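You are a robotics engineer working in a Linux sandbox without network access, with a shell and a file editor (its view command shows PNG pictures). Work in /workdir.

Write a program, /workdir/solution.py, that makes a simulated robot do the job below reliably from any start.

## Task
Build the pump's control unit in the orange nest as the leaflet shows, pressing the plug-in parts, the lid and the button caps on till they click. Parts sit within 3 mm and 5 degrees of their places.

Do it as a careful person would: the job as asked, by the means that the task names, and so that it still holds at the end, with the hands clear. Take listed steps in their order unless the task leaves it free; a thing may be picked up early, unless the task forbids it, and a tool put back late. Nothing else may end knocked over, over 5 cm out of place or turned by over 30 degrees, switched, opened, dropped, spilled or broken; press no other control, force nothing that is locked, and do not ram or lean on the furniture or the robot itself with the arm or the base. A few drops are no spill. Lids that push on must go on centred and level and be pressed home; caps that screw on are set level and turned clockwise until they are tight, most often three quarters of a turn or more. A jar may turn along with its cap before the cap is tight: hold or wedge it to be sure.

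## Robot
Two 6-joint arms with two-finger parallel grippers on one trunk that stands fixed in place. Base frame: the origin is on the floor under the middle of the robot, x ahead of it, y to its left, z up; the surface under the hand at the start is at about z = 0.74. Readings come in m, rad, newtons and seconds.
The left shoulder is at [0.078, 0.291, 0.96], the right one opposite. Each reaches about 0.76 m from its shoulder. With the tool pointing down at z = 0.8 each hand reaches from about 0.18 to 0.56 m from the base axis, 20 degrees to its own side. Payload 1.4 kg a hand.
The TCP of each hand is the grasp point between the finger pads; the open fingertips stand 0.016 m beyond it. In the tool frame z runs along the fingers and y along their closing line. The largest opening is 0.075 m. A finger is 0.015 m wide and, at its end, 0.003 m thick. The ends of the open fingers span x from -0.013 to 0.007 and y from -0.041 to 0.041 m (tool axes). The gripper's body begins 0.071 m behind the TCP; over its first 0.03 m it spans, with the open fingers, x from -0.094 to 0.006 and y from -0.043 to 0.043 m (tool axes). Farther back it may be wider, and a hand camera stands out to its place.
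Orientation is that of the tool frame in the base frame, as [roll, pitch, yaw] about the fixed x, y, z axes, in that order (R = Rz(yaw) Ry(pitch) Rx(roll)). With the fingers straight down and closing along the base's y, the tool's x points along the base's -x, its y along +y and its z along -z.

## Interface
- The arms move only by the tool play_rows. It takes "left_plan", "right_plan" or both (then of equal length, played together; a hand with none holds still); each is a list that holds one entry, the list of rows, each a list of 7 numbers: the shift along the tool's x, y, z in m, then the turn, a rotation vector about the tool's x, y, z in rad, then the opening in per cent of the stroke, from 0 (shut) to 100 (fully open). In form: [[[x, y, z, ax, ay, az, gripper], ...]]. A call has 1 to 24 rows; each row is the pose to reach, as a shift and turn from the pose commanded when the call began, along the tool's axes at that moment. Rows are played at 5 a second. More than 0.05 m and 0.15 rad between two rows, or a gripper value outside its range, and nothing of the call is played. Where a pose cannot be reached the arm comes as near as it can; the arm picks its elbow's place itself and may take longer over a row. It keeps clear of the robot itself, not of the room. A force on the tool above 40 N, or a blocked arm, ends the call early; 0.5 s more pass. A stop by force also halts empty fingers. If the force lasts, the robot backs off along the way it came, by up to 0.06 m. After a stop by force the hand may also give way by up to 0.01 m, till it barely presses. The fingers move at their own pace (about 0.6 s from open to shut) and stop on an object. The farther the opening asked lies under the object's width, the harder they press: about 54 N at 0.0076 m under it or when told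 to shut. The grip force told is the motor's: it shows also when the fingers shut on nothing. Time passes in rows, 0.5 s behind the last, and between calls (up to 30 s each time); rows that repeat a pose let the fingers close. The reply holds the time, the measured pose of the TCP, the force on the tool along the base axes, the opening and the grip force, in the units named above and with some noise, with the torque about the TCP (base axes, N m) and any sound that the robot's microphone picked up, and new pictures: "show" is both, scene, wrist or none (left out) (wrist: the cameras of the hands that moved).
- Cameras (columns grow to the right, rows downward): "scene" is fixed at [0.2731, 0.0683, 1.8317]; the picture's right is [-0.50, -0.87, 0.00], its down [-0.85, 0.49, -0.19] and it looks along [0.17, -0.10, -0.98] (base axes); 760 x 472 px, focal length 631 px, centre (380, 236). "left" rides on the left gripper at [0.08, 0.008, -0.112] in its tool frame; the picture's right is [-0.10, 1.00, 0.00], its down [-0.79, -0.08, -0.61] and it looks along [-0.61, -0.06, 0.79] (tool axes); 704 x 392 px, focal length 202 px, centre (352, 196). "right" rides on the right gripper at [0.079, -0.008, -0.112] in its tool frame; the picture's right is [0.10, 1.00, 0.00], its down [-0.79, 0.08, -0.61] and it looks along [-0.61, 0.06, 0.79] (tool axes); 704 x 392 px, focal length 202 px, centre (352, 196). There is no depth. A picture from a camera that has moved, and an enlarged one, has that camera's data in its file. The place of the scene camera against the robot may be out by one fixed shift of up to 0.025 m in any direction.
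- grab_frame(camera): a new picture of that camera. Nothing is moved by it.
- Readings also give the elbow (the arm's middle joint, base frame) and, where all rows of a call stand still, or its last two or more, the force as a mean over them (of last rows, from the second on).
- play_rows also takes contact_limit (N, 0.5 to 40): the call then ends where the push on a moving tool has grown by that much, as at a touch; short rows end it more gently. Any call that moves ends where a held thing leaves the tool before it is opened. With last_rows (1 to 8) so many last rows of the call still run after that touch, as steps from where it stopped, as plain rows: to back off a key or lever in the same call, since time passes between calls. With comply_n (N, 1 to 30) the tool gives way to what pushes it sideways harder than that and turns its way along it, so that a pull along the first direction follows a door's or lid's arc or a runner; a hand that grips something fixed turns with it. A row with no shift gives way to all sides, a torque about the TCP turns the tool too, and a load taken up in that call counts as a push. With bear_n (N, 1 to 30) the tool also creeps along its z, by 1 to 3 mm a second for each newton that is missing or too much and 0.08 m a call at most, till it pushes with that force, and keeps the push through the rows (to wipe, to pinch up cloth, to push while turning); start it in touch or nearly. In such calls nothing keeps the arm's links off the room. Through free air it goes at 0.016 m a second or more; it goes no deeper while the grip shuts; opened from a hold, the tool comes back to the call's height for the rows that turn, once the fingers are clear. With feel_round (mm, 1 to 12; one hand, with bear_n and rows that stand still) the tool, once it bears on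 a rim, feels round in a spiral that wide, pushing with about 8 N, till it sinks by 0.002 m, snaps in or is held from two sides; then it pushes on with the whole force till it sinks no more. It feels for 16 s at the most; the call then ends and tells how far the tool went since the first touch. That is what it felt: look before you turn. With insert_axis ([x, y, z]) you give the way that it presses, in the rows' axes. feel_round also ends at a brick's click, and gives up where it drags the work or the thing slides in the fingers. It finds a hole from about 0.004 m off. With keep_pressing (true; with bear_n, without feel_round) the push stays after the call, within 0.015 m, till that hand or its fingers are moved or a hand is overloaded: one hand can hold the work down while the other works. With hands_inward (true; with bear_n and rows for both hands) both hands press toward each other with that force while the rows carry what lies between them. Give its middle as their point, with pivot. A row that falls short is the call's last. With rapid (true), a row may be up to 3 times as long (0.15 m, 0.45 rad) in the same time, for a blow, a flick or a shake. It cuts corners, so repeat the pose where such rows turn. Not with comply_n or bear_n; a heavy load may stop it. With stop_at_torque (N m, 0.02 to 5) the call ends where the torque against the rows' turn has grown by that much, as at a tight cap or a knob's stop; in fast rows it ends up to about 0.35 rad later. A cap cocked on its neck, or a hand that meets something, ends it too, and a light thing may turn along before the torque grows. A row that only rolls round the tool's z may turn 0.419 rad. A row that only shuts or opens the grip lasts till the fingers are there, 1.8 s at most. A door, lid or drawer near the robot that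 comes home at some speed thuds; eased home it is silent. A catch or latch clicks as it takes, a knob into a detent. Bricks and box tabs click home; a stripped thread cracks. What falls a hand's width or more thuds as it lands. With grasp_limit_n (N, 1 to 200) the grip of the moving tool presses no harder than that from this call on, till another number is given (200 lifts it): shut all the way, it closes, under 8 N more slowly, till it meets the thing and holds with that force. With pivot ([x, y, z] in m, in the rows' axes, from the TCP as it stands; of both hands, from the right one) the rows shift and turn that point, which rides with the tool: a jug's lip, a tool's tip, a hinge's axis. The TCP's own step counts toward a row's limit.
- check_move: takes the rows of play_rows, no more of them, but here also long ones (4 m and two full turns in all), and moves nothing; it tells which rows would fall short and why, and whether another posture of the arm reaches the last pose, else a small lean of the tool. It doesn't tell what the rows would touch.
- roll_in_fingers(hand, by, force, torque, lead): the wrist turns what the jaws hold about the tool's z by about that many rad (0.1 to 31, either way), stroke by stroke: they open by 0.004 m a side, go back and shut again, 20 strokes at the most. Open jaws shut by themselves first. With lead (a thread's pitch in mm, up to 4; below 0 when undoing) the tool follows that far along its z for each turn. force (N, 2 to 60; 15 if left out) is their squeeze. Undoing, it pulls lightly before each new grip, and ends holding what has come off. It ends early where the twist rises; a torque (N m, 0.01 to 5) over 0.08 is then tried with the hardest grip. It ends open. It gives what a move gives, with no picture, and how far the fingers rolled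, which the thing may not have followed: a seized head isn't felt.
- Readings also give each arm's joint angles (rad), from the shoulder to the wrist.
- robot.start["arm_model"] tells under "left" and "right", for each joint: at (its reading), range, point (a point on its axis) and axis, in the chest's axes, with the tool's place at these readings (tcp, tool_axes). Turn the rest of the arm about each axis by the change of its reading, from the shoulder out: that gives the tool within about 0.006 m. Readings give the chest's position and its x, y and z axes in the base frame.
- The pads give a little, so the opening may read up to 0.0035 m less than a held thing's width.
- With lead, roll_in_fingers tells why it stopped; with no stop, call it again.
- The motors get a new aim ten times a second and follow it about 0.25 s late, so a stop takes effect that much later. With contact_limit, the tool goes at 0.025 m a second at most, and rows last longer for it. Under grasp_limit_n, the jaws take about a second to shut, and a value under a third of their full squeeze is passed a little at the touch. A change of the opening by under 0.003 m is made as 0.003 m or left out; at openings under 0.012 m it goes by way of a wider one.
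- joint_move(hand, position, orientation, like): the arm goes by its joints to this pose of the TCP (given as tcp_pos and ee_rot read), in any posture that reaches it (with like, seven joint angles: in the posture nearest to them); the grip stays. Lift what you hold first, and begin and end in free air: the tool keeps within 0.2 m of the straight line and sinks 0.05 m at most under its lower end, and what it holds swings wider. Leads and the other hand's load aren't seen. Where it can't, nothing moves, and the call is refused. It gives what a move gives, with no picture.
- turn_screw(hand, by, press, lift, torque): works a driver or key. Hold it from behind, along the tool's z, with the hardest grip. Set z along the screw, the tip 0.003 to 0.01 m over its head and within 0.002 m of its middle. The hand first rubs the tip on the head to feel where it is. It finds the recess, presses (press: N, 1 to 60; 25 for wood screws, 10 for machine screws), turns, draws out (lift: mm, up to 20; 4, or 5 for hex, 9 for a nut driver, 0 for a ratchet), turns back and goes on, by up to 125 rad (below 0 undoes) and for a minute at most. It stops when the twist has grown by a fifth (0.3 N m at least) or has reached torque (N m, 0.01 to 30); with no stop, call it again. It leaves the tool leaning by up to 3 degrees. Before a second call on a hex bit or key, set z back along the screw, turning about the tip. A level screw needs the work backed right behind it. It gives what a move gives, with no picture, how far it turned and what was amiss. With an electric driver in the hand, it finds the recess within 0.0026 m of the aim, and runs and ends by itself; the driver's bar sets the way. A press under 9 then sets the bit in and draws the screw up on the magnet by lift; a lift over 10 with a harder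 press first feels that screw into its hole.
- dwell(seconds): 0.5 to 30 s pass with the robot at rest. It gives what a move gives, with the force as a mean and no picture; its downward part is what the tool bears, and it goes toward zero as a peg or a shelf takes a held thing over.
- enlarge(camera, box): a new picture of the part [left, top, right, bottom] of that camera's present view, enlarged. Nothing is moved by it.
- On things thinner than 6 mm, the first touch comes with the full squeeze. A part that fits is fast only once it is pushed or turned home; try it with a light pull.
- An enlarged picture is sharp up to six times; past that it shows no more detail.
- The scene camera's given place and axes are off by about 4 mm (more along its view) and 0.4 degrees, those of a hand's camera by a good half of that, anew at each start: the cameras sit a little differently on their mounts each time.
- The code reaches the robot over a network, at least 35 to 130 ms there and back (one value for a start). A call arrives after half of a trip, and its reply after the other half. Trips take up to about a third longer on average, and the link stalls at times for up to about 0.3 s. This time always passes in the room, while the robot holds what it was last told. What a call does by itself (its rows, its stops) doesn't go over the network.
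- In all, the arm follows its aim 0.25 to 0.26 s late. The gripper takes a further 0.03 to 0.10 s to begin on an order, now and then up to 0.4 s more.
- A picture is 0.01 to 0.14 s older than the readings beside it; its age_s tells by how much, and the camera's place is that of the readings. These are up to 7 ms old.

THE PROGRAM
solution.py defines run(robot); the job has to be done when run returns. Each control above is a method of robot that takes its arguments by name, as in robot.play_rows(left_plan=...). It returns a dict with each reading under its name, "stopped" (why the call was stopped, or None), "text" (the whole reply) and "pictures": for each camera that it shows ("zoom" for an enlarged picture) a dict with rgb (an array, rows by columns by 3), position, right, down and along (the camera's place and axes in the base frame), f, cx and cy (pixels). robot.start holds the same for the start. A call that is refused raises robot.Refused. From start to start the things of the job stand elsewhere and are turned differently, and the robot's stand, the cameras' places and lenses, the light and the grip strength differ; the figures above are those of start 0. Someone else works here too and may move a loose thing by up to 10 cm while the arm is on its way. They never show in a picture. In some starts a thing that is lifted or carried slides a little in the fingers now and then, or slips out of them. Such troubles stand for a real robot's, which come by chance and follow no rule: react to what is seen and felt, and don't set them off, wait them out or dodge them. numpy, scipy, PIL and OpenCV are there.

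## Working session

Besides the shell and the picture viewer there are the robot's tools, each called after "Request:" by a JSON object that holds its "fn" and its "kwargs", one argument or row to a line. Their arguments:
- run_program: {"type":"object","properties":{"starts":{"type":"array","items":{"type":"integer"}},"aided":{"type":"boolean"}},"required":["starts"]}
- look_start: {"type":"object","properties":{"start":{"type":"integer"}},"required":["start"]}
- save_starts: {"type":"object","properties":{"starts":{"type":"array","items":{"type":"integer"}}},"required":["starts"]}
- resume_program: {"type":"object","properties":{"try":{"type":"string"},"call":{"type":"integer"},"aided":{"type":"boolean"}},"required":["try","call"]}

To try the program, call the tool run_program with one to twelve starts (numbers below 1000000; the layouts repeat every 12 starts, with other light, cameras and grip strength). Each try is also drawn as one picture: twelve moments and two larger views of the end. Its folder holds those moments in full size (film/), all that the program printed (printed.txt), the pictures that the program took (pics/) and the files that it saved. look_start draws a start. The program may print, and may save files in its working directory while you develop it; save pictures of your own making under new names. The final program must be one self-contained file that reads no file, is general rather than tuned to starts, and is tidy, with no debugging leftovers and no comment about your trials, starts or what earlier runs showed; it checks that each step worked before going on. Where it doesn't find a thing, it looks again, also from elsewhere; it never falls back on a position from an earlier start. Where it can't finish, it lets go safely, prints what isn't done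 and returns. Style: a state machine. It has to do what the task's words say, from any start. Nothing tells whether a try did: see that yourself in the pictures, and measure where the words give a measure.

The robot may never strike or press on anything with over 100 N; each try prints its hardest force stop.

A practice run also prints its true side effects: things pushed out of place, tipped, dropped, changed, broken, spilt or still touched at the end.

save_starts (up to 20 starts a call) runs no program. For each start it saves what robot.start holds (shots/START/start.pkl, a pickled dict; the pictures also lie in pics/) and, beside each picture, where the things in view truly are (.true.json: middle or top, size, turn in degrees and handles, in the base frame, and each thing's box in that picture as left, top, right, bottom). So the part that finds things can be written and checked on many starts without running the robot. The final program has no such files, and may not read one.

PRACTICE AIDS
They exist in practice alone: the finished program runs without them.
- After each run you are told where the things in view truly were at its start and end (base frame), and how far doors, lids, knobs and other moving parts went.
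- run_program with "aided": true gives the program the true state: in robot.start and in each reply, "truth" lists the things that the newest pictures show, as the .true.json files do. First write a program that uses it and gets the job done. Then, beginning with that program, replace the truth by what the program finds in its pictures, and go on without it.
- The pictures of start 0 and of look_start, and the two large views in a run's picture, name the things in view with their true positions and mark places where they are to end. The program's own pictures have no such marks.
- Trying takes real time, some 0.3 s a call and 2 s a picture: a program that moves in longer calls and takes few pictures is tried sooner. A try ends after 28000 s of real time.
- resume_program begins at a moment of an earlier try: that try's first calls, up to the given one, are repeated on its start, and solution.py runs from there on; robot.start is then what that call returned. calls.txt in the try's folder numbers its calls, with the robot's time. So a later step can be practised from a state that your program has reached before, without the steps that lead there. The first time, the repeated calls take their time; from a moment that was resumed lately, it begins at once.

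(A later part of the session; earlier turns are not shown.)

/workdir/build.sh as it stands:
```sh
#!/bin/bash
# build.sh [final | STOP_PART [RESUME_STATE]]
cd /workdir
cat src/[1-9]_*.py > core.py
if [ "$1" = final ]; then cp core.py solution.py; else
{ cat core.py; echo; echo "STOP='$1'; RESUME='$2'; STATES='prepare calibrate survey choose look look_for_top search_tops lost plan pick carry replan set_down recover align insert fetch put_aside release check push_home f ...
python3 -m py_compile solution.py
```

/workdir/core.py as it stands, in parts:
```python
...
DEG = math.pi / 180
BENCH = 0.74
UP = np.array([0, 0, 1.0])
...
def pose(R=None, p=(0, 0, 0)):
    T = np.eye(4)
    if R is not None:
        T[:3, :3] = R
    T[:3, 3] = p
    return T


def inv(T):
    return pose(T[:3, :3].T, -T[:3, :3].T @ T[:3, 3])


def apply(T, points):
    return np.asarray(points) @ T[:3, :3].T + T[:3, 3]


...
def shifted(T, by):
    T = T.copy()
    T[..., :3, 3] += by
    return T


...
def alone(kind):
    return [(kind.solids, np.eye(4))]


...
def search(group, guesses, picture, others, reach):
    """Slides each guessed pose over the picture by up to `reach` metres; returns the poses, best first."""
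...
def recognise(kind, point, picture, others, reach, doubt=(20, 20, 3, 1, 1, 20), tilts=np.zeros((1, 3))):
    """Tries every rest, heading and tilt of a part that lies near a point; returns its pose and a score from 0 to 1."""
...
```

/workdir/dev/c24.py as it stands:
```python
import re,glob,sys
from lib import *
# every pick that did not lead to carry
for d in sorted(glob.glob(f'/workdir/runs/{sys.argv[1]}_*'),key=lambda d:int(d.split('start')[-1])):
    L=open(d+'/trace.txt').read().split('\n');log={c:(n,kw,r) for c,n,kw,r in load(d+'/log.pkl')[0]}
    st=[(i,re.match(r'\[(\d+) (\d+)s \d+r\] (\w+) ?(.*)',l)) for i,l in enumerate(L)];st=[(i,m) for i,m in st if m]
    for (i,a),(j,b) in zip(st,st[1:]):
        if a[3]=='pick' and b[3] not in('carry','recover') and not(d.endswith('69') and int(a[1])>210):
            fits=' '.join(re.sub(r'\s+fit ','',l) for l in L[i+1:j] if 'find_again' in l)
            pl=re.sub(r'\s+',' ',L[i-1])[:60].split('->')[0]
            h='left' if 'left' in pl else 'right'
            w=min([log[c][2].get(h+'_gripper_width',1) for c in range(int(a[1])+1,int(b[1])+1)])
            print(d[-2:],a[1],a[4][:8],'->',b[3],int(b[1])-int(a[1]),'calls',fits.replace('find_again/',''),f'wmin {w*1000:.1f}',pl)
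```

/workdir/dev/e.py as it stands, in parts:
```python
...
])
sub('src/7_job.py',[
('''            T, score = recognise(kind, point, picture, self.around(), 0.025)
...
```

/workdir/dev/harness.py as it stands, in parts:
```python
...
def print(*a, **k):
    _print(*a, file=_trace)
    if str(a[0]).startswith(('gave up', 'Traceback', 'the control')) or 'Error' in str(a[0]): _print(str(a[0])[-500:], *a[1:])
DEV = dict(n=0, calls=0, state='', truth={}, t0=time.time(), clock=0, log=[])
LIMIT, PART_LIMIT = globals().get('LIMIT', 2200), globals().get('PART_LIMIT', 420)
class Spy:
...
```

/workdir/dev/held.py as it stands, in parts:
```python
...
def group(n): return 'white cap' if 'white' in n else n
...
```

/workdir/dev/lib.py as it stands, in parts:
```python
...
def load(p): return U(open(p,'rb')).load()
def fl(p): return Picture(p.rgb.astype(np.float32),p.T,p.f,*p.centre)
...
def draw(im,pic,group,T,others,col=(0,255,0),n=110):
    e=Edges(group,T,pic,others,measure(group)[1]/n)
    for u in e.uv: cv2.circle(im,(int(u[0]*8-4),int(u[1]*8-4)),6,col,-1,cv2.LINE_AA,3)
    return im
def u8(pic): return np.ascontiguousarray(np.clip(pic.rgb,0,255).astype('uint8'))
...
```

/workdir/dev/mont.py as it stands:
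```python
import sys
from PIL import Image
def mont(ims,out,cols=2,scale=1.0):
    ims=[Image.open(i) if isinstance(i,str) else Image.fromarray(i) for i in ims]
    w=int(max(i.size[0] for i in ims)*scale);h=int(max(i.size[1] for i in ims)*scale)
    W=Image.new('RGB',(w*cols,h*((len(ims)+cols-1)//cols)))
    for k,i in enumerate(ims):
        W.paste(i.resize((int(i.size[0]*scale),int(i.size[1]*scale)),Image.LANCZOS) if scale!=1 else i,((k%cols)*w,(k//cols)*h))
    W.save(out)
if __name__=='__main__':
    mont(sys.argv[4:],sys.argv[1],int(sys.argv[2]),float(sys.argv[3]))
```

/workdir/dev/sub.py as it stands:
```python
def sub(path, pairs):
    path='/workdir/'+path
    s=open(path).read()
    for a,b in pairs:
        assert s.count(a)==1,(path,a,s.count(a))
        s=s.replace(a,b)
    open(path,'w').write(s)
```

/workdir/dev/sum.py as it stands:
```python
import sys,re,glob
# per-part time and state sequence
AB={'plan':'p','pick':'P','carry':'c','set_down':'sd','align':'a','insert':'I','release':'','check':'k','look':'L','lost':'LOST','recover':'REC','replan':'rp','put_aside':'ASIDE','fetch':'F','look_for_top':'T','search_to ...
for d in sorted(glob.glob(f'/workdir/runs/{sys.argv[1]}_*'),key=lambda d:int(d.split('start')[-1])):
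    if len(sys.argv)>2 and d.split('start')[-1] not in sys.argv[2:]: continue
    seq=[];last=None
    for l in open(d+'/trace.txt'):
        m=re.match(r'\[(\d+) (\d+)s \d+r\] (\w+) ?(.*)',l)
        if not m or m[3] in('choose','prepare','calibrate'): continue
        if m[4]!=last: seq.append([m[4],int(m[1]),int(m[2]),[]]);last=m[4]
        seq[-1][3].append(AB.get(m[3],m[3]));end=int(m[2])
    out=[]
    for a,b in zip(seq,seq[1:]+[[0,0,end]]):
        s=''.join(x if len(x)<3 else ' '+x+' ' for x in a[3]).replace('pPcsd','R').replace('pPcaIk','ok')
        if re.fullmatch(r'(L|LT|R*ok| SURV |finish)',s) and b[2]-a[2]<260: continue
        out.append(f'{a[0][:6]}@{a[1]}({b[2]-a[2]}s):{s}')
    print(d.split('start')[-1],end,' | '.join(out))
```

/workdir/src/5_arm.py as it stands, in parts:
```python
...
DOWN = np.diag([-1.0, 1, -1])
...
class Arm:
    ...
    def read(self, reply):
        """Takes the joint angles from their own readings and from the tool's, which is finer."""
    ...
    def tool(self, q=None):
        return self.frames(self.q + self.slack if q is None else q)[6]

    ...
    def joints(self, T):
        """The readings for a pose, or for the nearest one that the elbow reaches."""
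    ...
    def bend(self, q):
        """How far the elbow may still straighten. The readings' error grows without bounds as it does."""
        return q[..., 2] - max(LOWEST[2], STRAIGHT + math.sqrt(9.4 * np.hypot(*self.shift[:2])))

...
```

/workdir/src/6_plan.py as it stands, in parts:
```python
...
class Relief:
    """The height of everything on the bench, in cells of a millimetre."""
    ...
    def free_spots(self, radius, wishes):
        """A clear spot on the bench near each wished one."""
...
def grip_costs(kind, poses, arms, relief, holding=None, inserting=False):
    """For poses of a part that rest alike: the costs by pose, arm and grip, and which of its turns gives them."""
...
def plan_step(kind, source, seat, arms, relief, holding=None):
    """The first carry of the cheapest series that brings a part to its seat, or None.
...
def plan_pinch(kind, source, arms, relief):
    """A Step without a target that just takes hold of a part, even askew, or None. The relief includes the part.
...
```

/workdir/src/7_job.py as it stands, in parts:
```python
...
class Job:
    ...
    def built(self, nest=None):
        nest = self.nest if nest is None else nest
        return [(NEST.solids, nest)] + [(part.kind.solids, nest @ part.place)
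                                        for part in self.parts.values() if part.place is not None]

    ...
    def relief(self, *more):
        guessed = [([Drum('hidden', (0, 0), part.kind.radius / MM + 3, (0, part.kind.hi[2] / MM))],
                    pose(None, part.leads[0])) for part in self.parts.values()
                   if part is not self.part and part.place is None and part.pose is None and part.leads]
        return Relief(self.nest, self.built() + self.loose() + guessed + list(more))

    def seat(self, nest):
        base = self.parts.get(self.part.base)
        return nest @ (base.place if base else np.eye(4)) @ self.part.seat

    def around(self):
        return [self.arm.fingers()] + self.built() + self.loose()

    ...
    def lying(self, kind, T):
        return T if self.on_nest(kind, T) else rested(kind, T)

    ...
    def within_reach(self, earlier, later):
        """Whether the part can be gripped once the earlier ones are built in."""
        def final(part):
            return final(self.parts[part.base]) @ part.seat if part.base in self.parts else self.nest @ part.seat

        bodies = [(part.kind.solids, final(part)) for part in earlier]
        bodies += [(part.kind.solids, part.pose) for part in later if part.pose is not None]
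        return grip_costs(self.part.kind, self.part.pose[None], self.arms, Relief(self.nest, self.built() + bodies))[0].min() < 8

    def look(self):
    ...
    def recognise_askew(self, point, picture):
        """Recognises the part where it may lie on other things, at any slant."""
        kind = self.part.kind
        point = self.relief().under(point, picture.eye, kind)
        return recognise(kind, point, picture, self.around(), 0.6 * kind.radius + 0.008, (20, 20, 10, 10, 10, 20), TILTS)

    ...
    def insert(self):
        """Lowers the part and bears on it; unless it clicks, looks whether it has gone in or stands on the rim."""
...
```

```bash
cd /workdir/dev && cat > t31.py <<'EOF'
from lib import *
import multiprocessing as mp, re
def simulate(job,tag):
    line='';last=None
    def d(a,T): return f'{math.degrees(math.acos(min(1,-T[2,2])))*np.sign(-T[2,0]):.0f}/b{np.degrees(a.bend(a.joints(T))):.0f}'
    state=job.choose
    try:
      while state!=job.finish:
        state=state()
        if state==job.look: job.part.place=np.eye(4);state=job.choose;line+='?'
        if state==job.pick:
            p,st=job.part,job.step;a=st.arm
            if p is not last: line+=' | '+p.name[:4]+':'
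            last=p;far=f'[{d(a,st.source@st.grip)}]' if a.bend(a.joints(st.source@st.grip))<15*DEG or st.target is None else ''
            if st.target is None:
                spot=job.relief().free_spots(p.kind.radius,[(0.46,0.4*a.side)])[0];line+=f' FETCH {a.hand[0]}{far}'
                p.pose=shifted(p.pose,(spot-apply(p.pose,p.kind.middle))*(1,1,0));p.vetted=False
            else:
                line+=f' {a.hand[0]}{far}'+(f'>{d(a,st.target@st.grip)}' if st.final else '');p.pose=st.target
                if st.final: p.place=inv(job.nest)@job.seat(job.nest)
            state=job.choose
    except GiveUp as e: line+=f' GAVE UP {e} {(job.part.pose[:2,3]*1000).round()}'
    return f'{tag}{line}'
def one(d):
    tr=open(d+'/trace.txt').read()
    c=int(re.search(r'\[(\d+) [^\]]*\] (plan|fetch) ',tr).group(1))
    job=load(f'{d}/state_{c:04d}.pkl')[0]
    for p in job.parts.values(): p.vetted=False
    return simulate(job,d[-2:]+' '+' '.join(f'{np.hypot(*a.shift[:2])*1000:.0f}' for a in job.arms))
if __name__=='__main__':
    with mp.Pool(2) as p: print('\n'.join(p.map(one,sorted(glob.glob(f'/workdir/runs/{sys.argv[1]}_start*')))))
EOF
time python3 t31.py 027
```

```text
60 6 12 | case: l>0/b41 | heat: l l>0/b31 | boar: l l>-5/b43 | capa: l l>-0/b36 | rela: l l>0/b53 | fuse: r[50/b15] l>-5/b26 | disp: r l l>-10/b29 | lid: r l>-10/b27 | red : l>0/b35 | yell: r l>0/b40 | firs: r l>0/b33 | seco: r l>-5/b31
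61 8 10 | fuse: FETCH r[20/b32] FETCH r[-1/b66] FETCH r[-1/b66] FETCH r[-1/b66] FETCH r[-1/b66] GAVE UP too many fetches for the fuse carrier [ 403. -459.]
62 8 6 | case: l r>10/b27 | heat: l l>-10/b28 | boar: l>25/b26 | capa: r r>-0/b31 | rela: r l>15/b26 | fuse: r r>-10/b27 | disp: r r>30/b33 | lid: r r>30/b27 | red : r>25/b28 | yell: r>20/b23 | firs: r>-10/b21 | seco: r>-5/b26
63 19 19 | case: l>-5/b53 | heat: l>5/b30 | boar: l>15/b31 | capa: r l>-0/b31 | rela: r r l>-5/b49 | fuse: r r l>-10/b26 | disp: r l>-10/b24 | lid: r l>-15/b25 | red : l>0/b33 | yell: r l>0/b34 | firs: r r l>0/b33 | seco: r r l>-5/b27
64 10 13 | lid: FETCH r[26/b34] | case: l>0/b37 | heat: l>20/b53 | boar: l l>-5/b40 | capa: l l l>-0/b32 | rela: r r l>0/b49 | fuse: r l>-5/b23 | disp: l l>-10/b26 | lid: r l>-15/b27 | red : l>0/b35 | yell: r l>0/b36 | firs: r l>0/b28 | seco: r l l>-5/b28
65 6 1 | case: l>-0/b39 | heat: l>15/b25 | boar: l l>-15/b21 | capa: l l>-10/b27 | rela: l l l>0/b32 | fuse: l l>25/b27 | disp: r r l>25/b27 | lid: r l>25/b26 | red : l>25/b36 | yell: l>-5/b23 | firs: l>-5/b25 | seco: l>-10/b21
66 7 10 | case: r>10/b32 | heat: l>35/b26 | boar: l r>20/b42 | capa: r l r>0/b36 | rela: r l r>10/b28 | fuse: r l r>-5/b33 | disp: r r>-15/b23 | lid: r>25/b32 | red : r>35/b32 | yell: r l r>-5/b26 | firs: r>25/b34 | seco: r l r>0/b36
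67 3 8 | lid: FETCH r[38/b34] | disp: FETCH r[56/b14] | case: l>0/b42 | heat: l>0/b31 | boar: l>25/b45 | capa: l l>-0/b37 | rela: r l>0/b55 | fuse: l l l>-5/b27 | disp: r l>-10/b30 | lid: r l>-10/b27 | red : r l>0/b36 | yell: r l>0/b42 | firs: l>-10/b39 | seco: l>-5/b32
68 4 13 | fuse: FETCH r[-1/b80] FETCH r[-1/b56] FETCH r[-1/b56] FETCH r[-1/b56] FETCH r[-1/b56] GAVE UP too many fetches for the fuse carrier [ 422. -465.]
69 2 6 | fuse: FETCH l[-10/b33] FETCH l[-1/b57] FETCH l[-1/b57] FETCH l[-1/b57] FETCH l[-1/b57] GAVE UP too many fetches for the fuse carrier [459. 383.]
70 8 4 | capa: FETCH l[50/b27] | case: l>-5/b29 | heat: l l>-5/b39 | boar: l>-0/b32 | capa: l l l>-0/b30 | rela: l l>-5/b50 | fuse: l l>-10/b23 | disp: r l>-15/b24 | lid: r l>-15/b21 | red : r l>0/b38 | yell: r l l>0/b34 | firs: r l>0/b33 | seco: r l>-5/b26
71 3 5 | case: l>0/b52 | heat: l>20/b47 | boar: l l>-5/b49 | capa: r l>0/b32 | rela: l l l>0/b59 | fuse: r l>-5/b34 | disp: r r l>-5/b30 | lid: r l>-5/b28 | red : l>0/b44 | yell: r l>0/b39 | firs: r r l>0/b45 | seco: l>-5/b38
real	2m25.457s
user	4m1.057s
sys	0m13.701s
```

```bash
cd /workdir/dev && cat > /tmp/a.py <<'EOF'
import sys; sys.path.insert(0,'/workdir/dev')
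from lib import *
import re
for s in (61,68,69):
    d=f'/workdir/runs/027_start{s}'
    tr=open(d+'/trace.txt').read()
    c=int(re.search(r'\[(\d+) [^\]]*\] (plan|fetch) ',tr).group(1))
    job=load(f'{d}/state_{c:04d}.pkl')[0]
    p=job.parts['fuse carrier']; print(s,c,p.pose[:3]*[1,1,1,1000])
    print([l for l in tr.split('\n') if 'fuse' in l and l.startswith('[')][:12])
EOF
python3 /tmp/a.py; grep -n "FUSE" ../src/3_parts.py; sed -n 1,60p ../src/3_parts.py
```

```text
61 84 [[  -0.94    0.01   -0.35  576.42]
 [  -0.35    0.02    0.94 -428.32]
 [   0.02    1.     -0.02  744.73]]
['[68 156s 239r] look fuse carrier', '[72 165s 250r] look_for_top fuse carrier', '[74 169s 254r] choose fuse carrier', '[84 184s 296r] fetch fuse carrier', '[84 184s 298r] pick fuse carrier', '[92 206s 313r] carry fuse carrier', '[92 206s 313r] put_aside fuse carrier', '[94 210s 319r] recover fuse carrier']
68 102 [[  -0.54    0.01    0.84  362.26]
 [   0.84    0.01    0.54 -249.63]
 [  -0.      1.     -0.01  743.59]]
['[81 196s 322r] look fuse carrier', '[83 199s 328r] look_for_top fuse carrier', '[89 215s 342r] choose fuse carrier', '[102 238s 380r] fetch fuse carrier', '[102 238s 381r] pick fuse carrier', '[110 259s 397r] carry fuse carrier', '[110 259s 397r] put_aside fuse carrier', '[112 264s 403r] set_down fuse carrier', '[119 278s 417r] look fuse carrier', '[121 280s 421r] choose fuse carrier', '[441 923s 1162r] plan fuse carrier', '[441 923s 1164r] pick fuse carrier']
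69 93 [[   0.31    0.03   -0.95  259.59]
 [  -0.95    0.     -0.31 -139.1 ]
 [  -0.01    1.      0.03  744.16]]
['[72 170s 259r] look fuse carrier', '[74 173s 264r] look_for_top fuse carrier', '[78 181s 272r] choose fuse carrier', '[93 206s 331r] fetch fuse carrier', '[93 206s 334r] pick fuse carrier', '[103 233s 357r] carry fuse carrier', '[103 233s 357r] put_aside fuse carrier', '[105 240s 365r] set_down fuse carrier', '[112 253s 378r] look fuse carrier', '[114 255s 382r] choose fuse carrier']
117:FUSE = plug('brown', (24, 12, 19), [((0, 0, 19), (9, 0, 0), (0, 2.5, 0))],
135:    ('fuse carrier', FUSE, 'board', (35.5, 12, 1.8)),


# ---------------------------------------------------------------- the parts (mm)

ROUND = 24
ON_ANY_FACE = (('x', 90), ('y', 90), ('x', 180))
ON_SIDE_OR_TOP = (('y', 90), ('x', 180))


class Kind:
    """A sort of part. Its origin is the middle of its underside.

    turns:  how many turns about z look alike
    rests:  the turns from upright in which it can also lie
    holds:  pairs of faces to pinch: closing axis, middle, size along x, y, z, and a cost if the hold is weak
    levels: heights over the origin that the fingers may have to stay above
    marks:  patterned patches that tell top from bottom: middle and two half sides
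    entry:  how far it goes down from the first touch to its seat
    play:   how far off it may come down and still be led in
    detour: how far aside along x it has the most room on its way down past the heat sink
    crown:  the height of its top's middle, if it is pressed home till it clicks
    """

    def __init__(self, colour, solids, turns=1, rests=(), holds=(), levels=(), marks=(), entry=0.0, play=1.2, detour=0.0,
                 crown=0):
        self.colour, self.solids, self.crown, self.clicks = colour, solids, crown * MM, crown > 0
        self.holds, self.levels, self.detour = holds, np.array(levels) * MM, detour * MM
        self.marks, self.entry, self.play = np.array(marks) * MM, entry * MM, play
        self.corners = corners_of(solids)
        self.lo, self.hi = self.corners.min(0), self.corners.max(0)
        self.middle = np.r_[0, 0, (crown * MM if marks else self.hi[2]) / 2]
        self.radius = np.linalg.norm(self.corners - self.middle, axis=1).max()
        self.large, self.round = self.radius > 0.05, turns == ROUND
        self.turns = np.array([pose(rot('z', 2 * math.pi * k / turns)) for k in range(turns)])
        self.rests = []
        for axis, angle in (('x', 0), *rests):
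            R = rot(axis, angle * DEG)
            self.rests.append(pose(R, np.r_[-(R @ self.middle)[:2], -(self.corners @ R[2]).min()]))

    def placed(self, rest, point, yaw):
        """Its pose when it rests over a point."""
        return pose(rot('z', yaw), point) @ rest

    def nearest_alike(self, T, other):
        """The pose that looks like T and is turned most like the other."""
        turn = inv(T) @ other
        angle, step = math.atan2(turn[1, 0], turn[0, 0]), 2 * math.pi / len(self.turns)
        return T @ pose(rot('z', angle if self.round else step * round(angle / step)))

    def headings(self, rest, step):
        """The yaws that look different in this rest."""
        period = 2 * math.pi / (len(self.turns) if abs(rest[2, 2]) > 0.9 else 1)
        return np.arange(0, period - 1e-6, period if self.round and abs(rest[2, 2]) > 0.9 else step)


def plug(colour, size, marks, more=()):
    x, y, z = size
    return Kind(colour, [Block(colour, (-x / 2, x / 2), (-y / 2, y / 2), (0, z), bevel=0.58), *more], 2, ON_ANY_FACE,
                [(axis, (0, 0, z / 2), size) for axis in range(3)], (9.5, z - 8), marks, 7, crown=z)
```

```bash
cd /workdir/dev && python3 - <<'EOF'
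from sub import sub
sub('src/7_job.py',[("""        return grip_costs(self.part.kind, self.part.pose[None], self.arms, Relief(self.nest, self.built() + bodies))[0].min() < 8
""","""        kind, relief = self.part.kind, Relief(self.nest, self.built() + bodies)
        return grip_costs(kind, self.lying(kind, self.part.pose)[None], self.arms, relief)[0].min() < 8
""")])
EOF
cd .. && sed -i "s/globals().get('LIMIT', 2200), globals().get('PART_LIMIT', 420)/globals().get('LIMIT', 2600), globals().get('PART_LIMIT', 600)/" dev/harness.py && ./build.sh && cd dev && cat > /tmp/a.py <<'EOF'
import sys; sys.path.insert(0,'/workdir/dev')
from t31 import *
if __name__=='__main__':
    with mp.Pool(2) as p: print('\n'.join(p.map(one,[f'/workdir/runs/027_start{s}' for s in (61,68,69)])))
EOF
python3 /tmp/a.py; ls ../runs/027_start69 | grep -E "_02[01]" | head -30
```

```text
61 8 10 | case: l l>5/b30 | heat: l l>-5/b38 | boar: l>15/b28 | capa: l l>-10/b26 | rela: l l>-5/b47 | fuse: r r>25/b24 | disp: r l>-15/b23 | lid: r l>-20/b25 | red : l>0/b35 | yell: r r l>-5/b31 | firs: l>-10/b27 | seco: r>20/b26
68 4 13 | disp: FETCH r[47/b29] | case: l l>-10/b37 | heat: l>-25/b25 | boar: l l>-20/b18 | capa: r l l>25/b29 | rela: r l>-10/b31 | fuse: r l>35/b27 | disp: r l>30/b28 | lid: r l>30/b21 | red : r l>-10/b25 | yell: r l>20/b26 | firs: l>25/b32 | seco: l>30/b35
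69 2 6 | firs: FETCH l[41/b32] | case: l>10/b59 | heat: l>0/b40 | boar: l l>-5/b50 | capa: l l>0/b33 | rela: r l>0/b59 | fuse: r r l>-5/b35 | disp: r r l>-5/b32 | lid: r l>-5/b29 | red : l>25/b55 | yell: r l>0/b40 | firs: l r l>0/b39 | seco: r l>0/b38
fit_0206_lost.pkl
fit_0209_pick.pkl
fit_0211_lost.pkl
fit_0213_pick.pkl
fit_0215_lost.pkl
fit_0217_pick.pkl
fit_0219_lost.pkl
state_0200.pkl
state_0202.pkl
state_0204.pkl
state_0206.pkl
state_0209.pkl
state_0211.pkl
state_0213.pkl
state_0215.pkl
state_0217.pkl
state_0219.pkl
wide_0206.pkl
wide_0211.pkl
wide_0215.pkl
wide_0219.pkl
```

```bash
cd /workdir/dev && cat > /tmp/a.py <<'EOF'
import sys; sys.path.insert(0,'/workdir/dev')
from lib import *
import time
d='/workdir/runs/027_start69'
job=load(d+'/state_0211.pkl')[0]
pic=fl(load(d+'/fit_0213_pick.pkl')[0]); fs=load(d+'/fit_0213_pick.pkl')[1]
part=job.part;kind=part.kind
job2=load(d+'/state_0213.pkl')[0]
print(part.name, job2.part.pose[:3]*[1,1,1,1000])
job=job2;part=job.part
point=np.r_[apply(part.pose,kind.middle)[:2],BENCH]; part.pose=None
t=time.time()
T,s=recognise(kind,point,pic,job.around(),0.025);print(s,T[:3]*[1,1,1,1000],time.time()-t)
T2,s2=job.recognise_askew(point+kind.middle,pic);print(s2,T2[:3]*[1,1,1,1000],time.time()-t)
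im=u8(pic);draw(im,pic,alone(kind),T2,job.around());cv2.imwrite('/workdir/v/o.png',im[...,::-1])
part.pose=job.lying(kind,T2); print(part.pose is T2)
st=plan_step(kind,part.pose,job.seat(job.nest),job.arms,job.relief()); print(st and (st.arm.hand,st.width,st.final))
st=plan_pinch(kind,part.pose,job.arms,job.relief((kind.solids,part.pose)));print(st and (st.arm.hand,st.width))
log,truth=pickle.load(open(d+'/log.pkl','rb'))
print([t for c,t in truth['circuit board'] if c==213][:1])
# safe IK
job=load('/workdir/runs/027_start63/state_0104.pkl')[0]
for a in job.arms:
    for r in (0.5,0.55,0.6,0.65,0.7):
        T=pose(DOWN,(r,0.3*a.side,0.8));q=a.joints(T);print(a.hand,r,np.degrees(q).round(),((a.tool(q)-T)[:3,3]*1000).round(1),np.degrees(a.bend(q)).round())
EOF
python3 /tmp/a.py
```

```text
board [[  0.08  -1.     0.04 393.58]
 [  1.     0.08   0.03 302.22]
 [ -0.03   0.04   1.   748.  ]]
0.5615518899097561 [[  0.08  -0.99   0.12 393.97]
 [  0.99   0.1    0.11 301.82]
 [ -0.12   0.11   0.99 751.9 ]] 1.115145206451416
0.5721841896241668 [[  0.08  -0.99   0.12 393.94]
 [  0.99   0.1    0.11 301.78]
 [ -0.12   0.11   0.99 751.87]] 18.68035578727722
True
('left', np.float64(0.0202), np.True_)
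('left', np.float64(0.027783249713856102))
[{'name': 'circuit board', 'centre': [0.395, 0.303, 0.765], 'size': [0.103, 0.09, 0.028], 'yaw': 85.0, 'tilt': 10, 'foot_top_z': [0.74, 0.79]}]
left 0.5 [ 1. 52. 69. 55. -1.  1.] [-0.  0. -0.] 31.0
left 0.55 [ 1. 69. 36. 70. -1.  1.] [-4.4 -0.  -0.4] -2.0
left 0.6 [ 1. 71. 36. 70. -1.  2.] [-55.5  -0.4 -10.4] -2.0
left 0.65 [ 1. 71. 36. 69. -1.  2.] [-104.6   -0.7  -17. ] -2.0
left 0.7 [ 1. 72. 36. 68. -1.  2.] [-153.9   -1.   -22.7] -2.0
right 0.5 [-0. 52. 69. 54.  1.  2.] [-0. -0. -0.] 32.0
right 0.55 [-0. 69. 36. 70.  1.  2.] [-4.3 -0.  -0.3] -2.0
right 0.6 [-0. 71. 36. 70.  1.  2.] [-55.4  -0.  -10.4] -2.0
right 0.65 [-0. 71. 36. 69.  1.  2.] [-104.5   -0.   -17. ] -2.0
right 0.7 [-0. 72. 36. 68.  1.  2.] [-153.9   -0.   -22.6] -2.0
```

Request:
{"fn": "run_program", "kwargs": {
  "starts": [72,73,74,75,76,77,78,79,80,81,82,83],
  "aided": true
}}

```text
start 72: the program ran to its end; ended at 1546 s after 773 calls; force stops 0; side effects: none; picture: runs/028_start72/film.png
truly, at the start (base frame, m): black case middle [0.447, 0.318, 0.75], turned -103.0 degrees; heat sink middle [0.634, 0.463, 0.756], turned 100.0 degrees; circuit board middle [0.631, 0.285, 0.754], turned -40.0 degrees; capacitor middle [0.387, 0.016, 0.75], turned -155.0 degrees; relay middle [0.475, -0.042, 0.746], turned -124.0 degrees; fuse carrier middle [0.74, -0.192, 0.746], turned 107.0 degrees; number display middle [0.419, -0.114, 0.749], turned 140.0 degrees; blue lid middle [0.607, -0.128, 0.763], turned 64.0 degrees; red button cap middle [0.33, 0.02, 0.746], turned -21.0 degrees; yellow button cap middle [0.638, 0.036, 0.746], turned 165.0 degrees; white button cap middle [0.425, -0.252, 0.746], turned -120.0 degrees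; white button cap middle [0.446, -0.311, 0.746], turned -106.0 degrees
truly, at the end (base frame, m): black case middle [0.519, 0.1, 0.758], turned -90.0 degrees; heat sink middle [0.519, 0.153, 0.768], turned -90.0 degrees; circuit board middle [0.519, 0.09, 0.771], turned -90.0 degrees; fuse carrier middle [0.531, 0.055, 0.768], turned -90.0 degrees; number display middle [0.547, 0.103, 0.776], turned 90.0 degrees; blue lid middle [0.528, 0.1, 0.785], turned -90.0 degrees; red button cap middle [0.499, 0.145, 0.804], turned 26.0 degrees; yellow button cap middle [0.499, 0.115, 0.804], turned -4.0 degrees; white button cap middle [0.5, 0.085, 0.804], turned -158.0 degrees; white button cap middle [0.5, 0.055, 0.804], turned 108.0 degrees
the control unit is built

start 73: the program ran to its end; ended at 1560 s after 767 calls; force stops 0; side effects: none; picture: runs/028_start73/film.png
truly, at the start (base frame, m): black case middle [0.549, 0.215, 0.75], turned -170.0 degrees; heat sink middle [0.674, 0.196, 0.756], turned -16.0 degrees; circuit board middle [0.578, 0.409, 0.754], turned -115.0 degrees; capacitor middle [0.382, 0.187, 0.75], turned -39.0 degrees; relay middle [0.38, -0.017, 0.746], turned -121.0 degrees; fuse carrier middle [0.574, -0.42, 0.746], turned -159.0 degrees; number display middle [0.329, -0.338, 0.749], turned 9.0 degrees; blue lid middle [0.618, -0.184, 0.763], turned 42.0 degrees; red button cap middle [0.332, 0.022, 0.746], turned -146.0 degrees; yellow button cap middle [0.327, -0.088, 0.746], turned 179.0 degrees; white button cap middle [0.401, -0.106, 0.746], turned -23.0 degrees; white button cap middle [0.511, -0.408, 0.746], turned -164.0 degrees
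truly, at the end (base frame, m): black case middle [0.519, 0.05, 0.758], turned -90.0 degrees; heat sink middle [0.519, 0.102, 0.768], turned -90.0 degrees; circuit board middle [0.519, 0.039, 0.771], turned -90.0 degrees; capacitor middle [0.492, 0.006, 0.774], turned 61.0 degrees; relay middle [0.485, 0.064, 0.771], turned 90.0 degrees; fuse carrier middle [0.531, 0.004, 0.768], turned -90.0 degrees; number display middle [0.547, 0.052, 0.776], turned -90.0 degrees; blue lid middle [0.528, 0.05, 0.785], turned -90.0 degrees; red button cap middle [0.499, 0.095, 0.804], turned 68.0 degrees; yellow button cap middle [0.499, 0.065, 0.804], turned -133.0 degrees; white button cap middle [0.5, 0.035, 0.804], turned -13.0 degrees; white button cap middle [0.5, 0.005, 0.804], turned -152.0 degrees
the control unit is built

start 74: the program ran to its end; ended at 1479 s after 755 calls; force stops 0; side effects: none; picture: runs/028_start74/film.png
truly, at the start (base frame, m): black case middle [0.371, 0.178, 0.75], turned 32.0 degrees; heat sink middle [0.604, 0.142, 0.756], turned 25.0 degrees; circuit board middle [0.568, 0.247, 0.754], turned -165.0 degrees; capacitor middle [0.306, -0.282, 0.75], turned 76.0 degrees; relay middle [0.361, -0.397, 0.746], turned 145.0 degrees; fuse carrier middle [0.439, -0.438, 0.746], turned -12.0 degrees; number display middle [0.239, -0.108, 0.749], turned -114.0 degrees; blue lid middle [0.584, -0.218, 0.763], turned 105.0 degrees; red button cap middle [0.607, -0.456, 0.746], turned -14.0 degrees; yellow button cap middle [0.456, -0.261, 0.746], turned 115.0 degrees; white button cap middle [0.262, -0.201, 0.746], turned -171.0 degrees; white button cap middle [0.342, -0.138, 0.746], turned 176.0 degrees
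truly, at the end (base frame, m): black case middle [0.519, 0.0, 0.758], turned -90.0 degrees; heat sink middle [0.52, 0.051, 0.768], turned 90.0 degrees; circuit board middle [0.519, -0.011, 0.771], turned -90.0 degrees; number display middle [0.547, 0.001, 0.776], turned 90.0 degrees; blue lid middle [0.528, 0.0, 0.785], turned -90.0 degrees; red button cap middle [0.499, 0.044, 0.804], turned 35.0 degrees; yellow button cap middle [0.499, 0.014, 0.804], turned 135.0 degrees; white button cap middle [0.5, -0.016, 0.804], turned -166.0 degrees; white button cap middle [0.5, -0.046, 0.804], turned 172.0 degrees
the control unit is built

start 75: the program ran to its end; ended at 1789 s after 896 calls; force stops 0; side effects: none; picture: runs/028_start75/film.png
truly, at the start (base frame, m): black case middle [0.29, 0.307, 0.75], turned -119.0 degrees; heat sink middle [0.477, 0.483, 0.756], turned 155.0 degrees; circuit board middle [0.569, 0.283, 0.754], turned 19.0 degrees; capacitor middle [0.632, -0.285, 0.75], turned -42.0 degrees; relay middle [0.475, -0.034, 0.746], turned 90.0 degrees; fuse carrier middle [0.438, -0.117, 0.746], turned 101.0 degrees; number display middle [0.35, -0.125, 0.749], turned -70.0 degrees; blue lid middle [0.608, -0.159, 0.763], turned -88.0 degrees; red button cap middle [0.405, 0.037, 0.746], turned -48.0 degrees; yellow button cap middle [0.467, -0.226, 0.746], turned -51.0 degrees; white button cap middle [0.591, -0.411, 0.746], turned -83.0 degrees; white button cap middle [0.518, -0.258, 0.746], turned 23.0 degrees
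truly, at the end (base frame, m): black case middle [0.52, 0.1, 0.758], turned -90.0 degrees; number display middle [0.547, 0.103, 0.776], turned -90.0 degrees; blue lid middle [0.529, 0.101, 0.785], turned -90.0 degrees; red button cap middle [0.499, 0.145, 0.804], turned -131.0 degrees; yellow button cap middle [0.499, 0.115, 0.804], turned -83.0 degrees; white button cap middle [0.5, 0.055, 0.804], turned 14.0 degrees; white button cap middle [0.5, 0.085, 0.804], turned -171.0 degrees
the control unit is built

start 76: the program ran to its end; ended at 1678 s after 816 calls; force stops 0; side effects: none; picture: runs/028_start76/film.png
truly, at the start (base frame, m): black case middle [0.313, 0.242, 0.75], turned 16.0 degrees; heat sink middle [0.606, 0.239, 0.756], turned 101.0 degrees; circuit board middle [0.629, 0.467, 0.754], turned 95.0 degrees; capacitor middle [0.646, 0.102, 0.75], turned -117.0 degrees; relay middle [0.518, -0.284, 0.746], turned 47.0 degrees; fuse carrier middle [0.354, -0.149, 0.746], turned 55.0 degrees; number display middle [0.409, -0.018, 0.749], turned -68.0 degrees; blue lid middle [0.558, -0.066, 0.763], turned 18.0 degrees; red button cap middle [0.292, -0.01, 0.746], turned 137.0 degrees; yellow button cap middle [0.496, -0.384, 0.746], turned -41.0 degrees; white button cap middle [0.735, -0.16, 0.746], turned 19.0 degrees; white button cap middle [0.497, -0.239, 0.746], turned 20.0 degrees
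truly, at the end (base frame, m): black case middle [0.519, 0.1, 0.758], turned -90.0 degrees; number display middle [0.547, 0.103, 0.776], turned 90.0 degrees; blue lid middle [0.528, 0.101, 0.785], turned -90.0 degrees; red button cap middle [0.499, 0.145, 0.804], turned -20.0 degrees; yellow button cap middle [0.499, 0.115, 0.804], turned -153.0 degrees; white button cap middle [0.5, 0.055, 0.804], turned -87.0 degrees; white button cap middle [0.5, 0.085, 0.804], turned -121.0 degrees
the control unit is built

start 77: the program ran to its end; ended at 1300 s after 656 calls; force stops 0; side effects: none; picture: runs/028_start77/film.png
truly, at the start (base frame, m): black case middle [0.485, 0.345, 0.75], turned 168.0 degrees; heat sink middle [0.422, 0.526, 0.756], turned -145.0 degrees; circuit board middle [0.68, 0.417, 0.754], turned 141.0 degrees; capacitor middle [0.425, 0.113, 0.75], turned -40.0 degrees; relay middle [0.445, 0.221, 0.746], turned 117.0 degrees; fuse carrier middle [0.439, 0.172, 0.746], turned -154.0 degrees; number display middle [0.525, -0.04, 0.749], turned 82.0 degrees; blue lid middle [0.656, -0.074, 0.763], turned 102.0 degrees; red button cap middle [0.442, -0.119, 0.746], turned -63.0 degrees; yellow button cap middle [0.456, -0.009, 0.746], turned 18.0 degrees; white button cap middle [0.344, -0.01, 0.746], turned 46.0 degrees; white button cap middle [0.361, 0.039, 0.746], turned -175.0 degrees
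truly, at the end (base frame, m): black case middle [0.569, 0.15, 0.758], turned -90.0 degrees; circuit board middle [0.569, 0.14, 0.771], turned -90.0 degrees; number display middle [0.597, 0.153, 0.776], turned -90.0 degrees; blue lid middle [0.578, 0.15, 0.785], turned -90.0 degrees; red button cap middle [0.55, 0.195, 0.804], turned -92.0 degrees; yellow button cap middle [0.549, 0.165, 0.804], turned 46.0 degrees; white button cap middle [0.549, 0.105, 0.804], turned 47.0 degrees; white button cap middle [0.549, 0.135, 0.804], turned 48.0 degrees
the control unit is built

start 78: the program ran to its end; ended at 1814 s after 932 calls; force stops 0; side effects: none; picture: runs/028_start78/film.png
truly, at the start (base frame, m): black case middle [0.389, 0.128, 0.75], turned -90.0 degrees; heat sink middle [0.636, 0.168, 0.756], turned -37.0 degrees; circuit board middle [0.417, 0.311, 0.754], turned 92.0 degrees; capacitor middle [0.4, -0.212, 0.75], turned 158.0 degrees; relay middle [0.272, -0.147, 0.746], turned -78.0 degrees; fuse carrier middle [0.314, -0.298, 0.746], turned -95.0 degrees; number display middle [0.371, -0.062, 0.749], turned 85.0 degrees; blue lid middle [0.567, -0.269, 0.763], turned -41.0 degrees; red button cap middle [0.639, -0.076, 0.746], turned 81.0 degrees; yellow button cap middle [0.413, -0.424, 0.746], turned -145.0 degrees; white button cap middle [0.533, -0.387, 0.746], turned -179.0 degrees; white button cap middle [0.597, -0.456, 0.746], turned 150.0 degrees
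truly, at the end (base frame, m): black case middle [0.52, -0.05, 0.758], turned -90.0 degrees; circuit board middle [0.521, -0.06, 0.771], turned -90.0 degrees; capacitor middle [0.494, -0.092, 0.775], turned 39.0 degrees; relay middle [0.487, -0.035, 0.771], turned -91.0 degrees; fuse carrier middle [0.533, -0.095, 0.768], turned -90.0 degrees; number display middle [0.549, -0.047, 0.776], turned 90.0 degrees; blue lid middle [0.529, -0.05, 0.785], turned -90.0 degrees; red button cap middle [0.5, -0.005, 0.804], turned 29.0 degrees; yellow button cap middle [0.5, -0.035, 0.804], turned 147.0 degrees; white button cap middle [0.5, -0.095, 0.804], turned -159.0 degrees; white button cap middle [0.5, -0.065, 0.804], turned 121.0 degrees
the control unit is built

start 79: the program ran to its end; ended at 1407 s after 711 calls; force stops 0; side effects: none; picture: runs/028_start79/film.png
truly, at the start (base frame, m): black case middle [0.497, 0.311, 0.75], turned 96.0 degrees; heat sink middle [0.301, 0.311, 0.756], turned 91.0 degrees; circuit board middle [0.624, 0.289, 0.754], turned 0.0 degrees; capacitor middle [0.311, -0.112, 0.75], turned -100.0 degrees; relay middle [0.449, -0.224, 0.746], turned 165.0 degrees; fuse carrier middle [0.632, 0.062, 0.746], turned 67.0 degrees; number display middle [0.693, -0.021, 0.749], turned 49.0 degrees; blue lid middle [0.579, -0.097, 0.763], turned -113.0 degrees; red button cap middle [0.522, -0.229, 0.746], turned -72.0 degrees; yellow button cap middle [0.583, -0.296, 0.746], turned -58.0 degrees; white button cap middle [0.365, 0.105, 0.746], turned 120.0 degrees; white button cap middle [0.449, -0.078, 0.746], turned 34.0 degrees
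truly, at the end (base frame, m): black case middle [0.519, 0.1, 0.758], turned -90.0 degrees; circuit board middle [0.519, 0.09, 0.771], turned -90.0 degrees; fuse carrier middle [0.532, 0.054, 0.768], turned 91.0 degrees; number display middle [0.547, 0.103, 0.776], turned 90.0 degrees; blue lid middle [0.528, 0.1, 0.785], turned -90.0 degrees; red button cap middle [0.499, 0.145, 0.804], turned -77.0 degrees; yellow button cap middle [0.499, 0.115, 0.804], turned -146.0 degrees; white button cap middle [0.5, 0.085, 0.804], turned 128.0 degrees; white button cap middle [0.5, 0.055, 0.804], turned 33.0 degrees
the control unit is built

start 80: the program ran to its end; ended at 1767 s after 885 calls; force stops 0; side effects: none; picture: runs/028_start80/film.png
truly, at the start (base frame, m): black case middle [0.412, 0.295, 0.75], turned -25.0 degrees; heat sink middle [0.537, 0.438, 0.756], turned 140.0 degrees; circuit board middle [0.661, 0.224, 0.754], turned 15.0 degrees; capacitor middle [0.397, -0.113, 0.75], turned 143.0 degrees; relay middle [0.399, -0.023, 0.746], turned 44.0 degrees; fuse carrier middle [0.371, -0.247, 0.746], turned 122.0 degrees; number display middle [0.69, -0.335, 0.749], turned 149.0 degrees; blue lid middle [0.595, -0.152, 0.763], turned 173.0 degrees; red button cap middle [0.454, -0.352, 0.746], turned 93.0 degrees; yellow button cap middle [0.537, -0.407, 0.746], turned 90.0 degrees; white button cap middle [0.319, -0.23, 0.746], turned 63.0 degrees; white button cap middle [0.46, -0.09, 0.746], turned -110.0 degrees
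truly, at the end (base frame, m): black case middle [0.569, 0.05, 0.758], turned -90.0 degrees; heat sink middle [0.57, 0.102, 0.768], turned 90.0 degrees; circuit board middle [0.569, 0.04, 0.771], turned -90.0 degrees; capacitor middle [0.542, 0.007, 0.774], turned 141.0 degrees; relay middle [0.535, 0.065, 0.771], turned -90.0 degrees; fuse carrier middle [0.581, 0.004, 0.768], turned 90.0 degrees; number display middle [0.597, 0.052, 0.776], turned -89.0 degrees; blue lid middle [0.578, 0.05, 0.785], turned -90.0 degrees; red button cap middle [0.549, 0.095, 0.804], turned 76.0 degrees; yellow button cap middle [0.549, 0.065, 0.804], turned -29.0 degrees; white button cap middle [0.55, 0.005, 0.804], turned 80.0 degrees; white button cap middle [0.55, 0.035, 0.804], turned -74.0 degrees
the control unit is built

start 81: the program ran to its end; ended at 1802 s after 893 calls; force stops 0; side effects: none; picture: runs/028_start81/film.png
truly, at the start (base frame, m): black case middle [0.457, 0.551, 0.75], turned 80.0 degrees; heat sink middle [0.285, 0.307, 0.756], turned -34.0 degrees; circuit board middle [0.607, 0.391, 0.754], turned 83.0 degrees; capacitor middle [0.438, 0.265, 0.75], turned -99.0 degrees; relay middle [0.498, -0.304, 0.746], turned -123.0 degrees; fuse carrier middle [0.252, -0.145, 0.746], turned -73.0 degrees; number display middle [0.656, -0.126, 0.749], turned 97.0 degrees; blue lid middle [0.555, -0.068, 0.763], turned 95.0 degrees; red button cap middle [0.435, -0.127, 0.746], turned -32.0 degrees; yellow button cap middle [0.73, -0.163, 0.746], turned -20.0 degrees; white button cap middle [0.53, -0.219, 0.746], turned -4.0 degrees; white button cap middle [0.649, 0.092, 0.746], turned 85.0 degrees
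truly, at the end (base frame, m): black case middle [0.519, 0.15, 0.758], turned -90.0 degrees; heat sink middle [0.519, 0.203, 0.768], turned -90.0 degrees; circuit board middle [0.519, 0.14, 0.771], turned -90.0 degrees; capacitor middle [0.492, 0.107, 0.774], turned 95.0 degrees; relay middle [0.485, 0.165, 0.771], turned 89.0 degrees; fuse carrier middle [0.531, 0.105, 0.768], turned -89.0 degrees; number display middle [0.547, 0.153, 0.776], turned -90.0 degrees; blue lid middle [0.528, 0.151, 0.785], turned -89.0 degrees; red button cap middle [0.499, 0.195, 0.804], turned -78.0 degrees; yellow button cap middle [0.499, 0.165, 0.804], turned -121.0 degrees; white button cap middle [0.5, 0.105, 0.804], turned 161.0 degrees; white button cap middle [0.5, 0.135, 0.804], turned -1.0 degrees
the control unit is built

start 82: the program ran to its end; ended at 1459 s after 732 calls; force stops 0; side effects: none; picture: runs/028_start82/film.png
truly, at the start (base frame, m): black case middle [0.273, 0.223, 0.75], turned -58.0 degrees; heat sink middle [0.625, 0.314, 0.756], turned 114.0 degrees; circuit board middle [0.477, 0.449, 0.754], turned -172.0 degrees; capacitor middle [0.682, 0.116, 0.75], turned -162.0 degrees; relay middle [0.254, 0.014, 0.746], turned 167.0 degrees; fuse carrier middle [0.361, -0.1, 0.746], turned -77.0 degrees; number display middle [0.4, -0.042, 0.749], turned 8.0 degrees; blue lid middle [0.628, -0.172, 0.763], turned 99.0 degrees; red button cap middle [0.457, -0.154, 0.746], turned -152.0 degrees; yellow button cap middle [0.557, -0.377, 0.746], turned 148.0 degrees; white button cap middle [0.504, -0.074, 0.746], turned 106.0 degrees; white button cap middle [0.639, 0.036, 0.746], turned 42.0 degrees
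truly, at the end (base frame, m): black case middle [0.519, 0.1, 0.758], turned -90.0 degrees; heat sink middle [0.519, 0.152, 0.768], turned 90.0 degrees; circuit board middle [0.519, 0.09, 0.771], turned -90.0 degrees; capacitor middle [0.492, 0.056, 0.774], turned 164.0 degrees; number display middle [0.547, 0.102, 0.776], turned -89.0 degrees; blue lid middle [0.528, 0.1, 0.785], turned -90.0 degrees; red button cap middle [0.499, 0.145, 0.804], turned -75.0 degrees; yellow button cap middle [0.499, 0.115, 0.804], turned 139.0 degrees; white button cap middle [0.5, 0.085, 0.804], turned 39.0 degrees; white button cap middle [0.5, 0.055, 0.804], turned 39.0 degrees
the control unit is built

start 83: the program ran to its end; ended at 1345 s after 684 calls; force stops 0; side effects: none; picture: runs/028_start83/film.png
truly, at the start (base frame, m): black case middle [0.527, 0.455, 0.75], turned -52.0 degrees; heat sink middle [0.61, 0.317, 0.756], turned -8.0 degrees; circuit board middle [0.65, 0.115, 0.754], turned -98.0 degrees; capacitor middle [0.364, 0.148, 0.75], turned 91.0 degrees; relay middle [0.343, 0.014, 0.746], turned 51.0 degrees; fuse carrier middle [0.559, -0.231, 0.746], turned 128.0 degrees; number display middle [0.411, -0.037, 0.749], turned 118.0 degrees; blue lid middle [0.626, -0.04, 0.763], turned -87.0 degrees; red button cap middle [0.405, 0.052, 0.746], turned 90.0 degrees; yellow button cap middle [0.455, -0.185, 0.746], turned -147.0 degrees; white button cap middle [0.672, -0.148, 0.746], turned 144.0 degrees; white button cap middle [0.404, -0.107, 0.746], turned 97.0 degrees
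truly, at the end (base frame, m): black case middle [0.519, 0.15, 0.758], turned -90.0 degrees; heat sink middle [0.519, 0.203, 0.768], turned -90.0 degrees; circuit board middle [0.519, 0.14, 0.771], turned -90.0 degrees; number display middle [0.547, 0.153, 0.776], turned -89.0 degrees; blue lid middle [0.528, 0.15, 0.785], turned -90.0 degrees; red button cap middle [0.5, 0.195, 0.804], turned -33.0 degrees; yellow button cap middle [0.499, 0.165, 0.804], turned -155.0 degrees; white button cap middle [0.499, 0.105, 0.804], turned 22.0 degrees; white button cap middle [0.499, 0.135, 0.804], turned 139.0 degrees
the control unit is built
```

```bash
cd /workdir && cp -r src v/src_ctx11a && python3 dev/sum.py 028
```

```text
72 1539 fuse c@329(144s):pPRRok | displa@401(144s):R REC  LOST LRok | lid@475(167s):pPc REC  LOST LpPc REC  LOST LRok | first @651(126s):RpPcacaIk | second@717(106s):Rok finish 
73 1554 case@84(126s):pP LOST LpPcacaIk | heat s@144(180s):RpPc REC  LOST LRok | board@223(126s):pPcaIacaIk | displa@450(249s):RpPc REC  LOST LRRok | second@727(72s):ok finish 
74 1473 heat s@59(25s):LL | case@90(190s):pPc REC  LOST LpPc REC  LOST LRok | board@238(93s):pPc REC  LOST Lok | fuse c@409(151s):RpPcaIaIk | displa@488(179s):Rok PUSH k | second@721(55s):ok finish 
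75 1782 relay@237(497s):RRpPc REC  LOST LTRRok PUSH kpFPc ASIDE sdLRRok | lid@628(128s):pP LOST LRok | red ca@691(106s):pPc REC  LOST SNok | second@856(74s):ok finish 
76 1672 heat s@62(21s):LL | displa@79(7s):LL | lid@94(48s):FPc ASIDE sdL | capaci@244(226s):RRpPc REC  LOST L SURV SNok | relay@357(147s):pPc REC  LOST LRok | second@742(146s):RpP LOST Lok finish 
77 1291 heat s@107(146s):okok | second@626(49s):ok finish 
78 1808 heat s@59(21s):LL | relay@297(150s):pPc REC  LOST LRok | fuse c@375(247s):RRpPc REC  LOST LTRok | displa@502(472s):RpPcacacaIaIaIaIaIa ASIDE sdLok | second@883(82s):ok finish 
79 1400 displa@85(0s):F | lid@85(46s):FPc ASIDE sdL | displa@104(62s):FPc ASIDE sdL | fuse c@337(162s):RRok PUSH k | second@680(52s):ok finish 
80 1760 heat s@61(36s):LLLL | displa@81(13s):LLL | displa@98(48s):FPc ASIDE sdL | heat s@175(106s):LLok | red ca@640(169s):Rok PUSH k | yellow@724(163s):RpPcrpcsdok | second@850(61s):ok finish 
81 1793 first @82(60s):FPc ASIDE sdL | relay@267(151s):pPc REC  LOST LTRok | fuse c@345(191s):pPc REC  LOST LRRok | displa@439(434s):RRpPcaIaIaIaIaIaIaIa ASIDE sdLok | lid@662(120s):RpP LOST Lok | second@835(109s):Rok finish 
82 1450 capaci@84(53s):FPc ASIDE sdL | second@671(113s):Rok finish 
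83 1337 yellow@78(15s):LL | second@626(108s):Rok finish 
```

```bash
cd /workdir/dev && python3 c21.py 028 | tail -30; python3 c24.py 028 | tail -20
```

```text
72 415 display nat [-185,-233,9]t77 87s lost L p P c sd p P c a
72 487 lid nat [-45,-203,23]t0 27s lost L p P c
72 502 lid nat [-53,-214,23]t0 84s lost L p P c sd p P c a
73 172 heat sink nat [-153,278,7]t90 96s lost L p P c sd p P c a
73 481 display nat [-263,102,17]t180 139s lost L p P c sd p P c sd p P c a
74 105 case nat [-182,97,10]t0 27s lost L p P c
74 120 case nat [-182,109,10]t0 85s lost L p P c sd p P c a
74 250 board nat [44,246,14]t0 31s lost L p P c a
75 290 relay nat [-174,-81,12]t0 115s lost L T p P c sd p P c sd p P c a
75 704 red cap nat [-106,3,6]t0 39s lost SN p P c a
76 299 capacitor nat [-118,115,15]t0 78s lost L SURVEY SN p P c a
76 373 relay nat [-173,-428,6]t90 78s lost L p P c sd p P c a
78 308 relay nat [-204,4,6]t90 70s lost L p P c sd p P c a
78 430 fuse carrier nat [-188,99,6]t90 68s lost L T p P c sd p P c a
81 280 relay nat [-11,-395,12]t0 86s lost L T p P c sd p P c a
81 357 fuse carrier nat [-172,-179,9]t180 129s lost L p P c sd p P c sd p P c a
72 329 fuse car -> choose 4 calls 333 brown=0.50 wmin 75.0  right w=24 [ 729 -195 757] tilt 50 q [ 7 74 48 5 9 5] 
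73 84 case -> lost 17 calls 89 black=0.73 wmin 0.0  left w=3 [482 206 769] tilt -0 q [-18 50 82 47 0 -64] 
75 628 lid -> lost 4 calls 632 blue=0.03 wmin 55.2  right w=48 [ 614 -158 794] tilt 30 q [16 56 66 24 -6 -9] 
76 769 second w -> lost 5 calls 774 white=0.32 wmin 74.8  left w=16 [341 2 759] tilt -5 q [-56 47 93 40 5 -83] 
81 681 lid -> lost 4 calls 685 blue=0.10 wmin 74.9  left w=30 [305 -32 794] tilt -5 q [-55 56 65 64 2 -9] 
```

```bash
cd /workdir && grep -h "check " runs/028_start*/trace.txt | grep -v "^\[" | awk '{print}' | grep -E "False" | grep -vE "^(case|heat sink|board)" ; echo; python3 dev/seg.py display 028_start78 2>/dev/null | head -80
```

```text
display: check [-0.18  0.02  1.73] [ 0.37 -0.09  0.38] 0.66 False
relay: check [ 1.05 -0.27  2.13] [ 0.65 -0.68 -0.68] 0.69 False
relay: check [-0.51  0.28 -0.59] [0.71 0.58 0.88] 0.76 False
red cap: check [ 0.55 -0.01  1.24] [-0.11  0.67  0.  ] 0.66 False

78 r22 -20 q [ 17 62 58 52 21 -111] 533 align 534 carry 537 align 553 carry 556 align 573 insert off(0.3,-0.5 t0.1,0.2 y-0.3) low(-3.1,4.0,-3.4) borne(-9.8,14.8,-21.1 t3,3) seen(-7.4,11.5,-14.4 t3,2) 580 align 596 insert off(-0.7,-0.7 t-0.2,1.1 y-0.2) low(-1.4,1.6,0.5) borne(-10.5,8.3,-16.7 t2,3) seen(-6.2,6.4,-9.9 t1,2) 603 align 614 insert off(0.5,-0.5 t0.0,0.3 y-0.2) low(-2.6,2.4,-2.7) borne(-9.3,7.1,-17.2 t2,2) seen(-4.7,4.9,-10.0 t2,1) 621 align 6
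```

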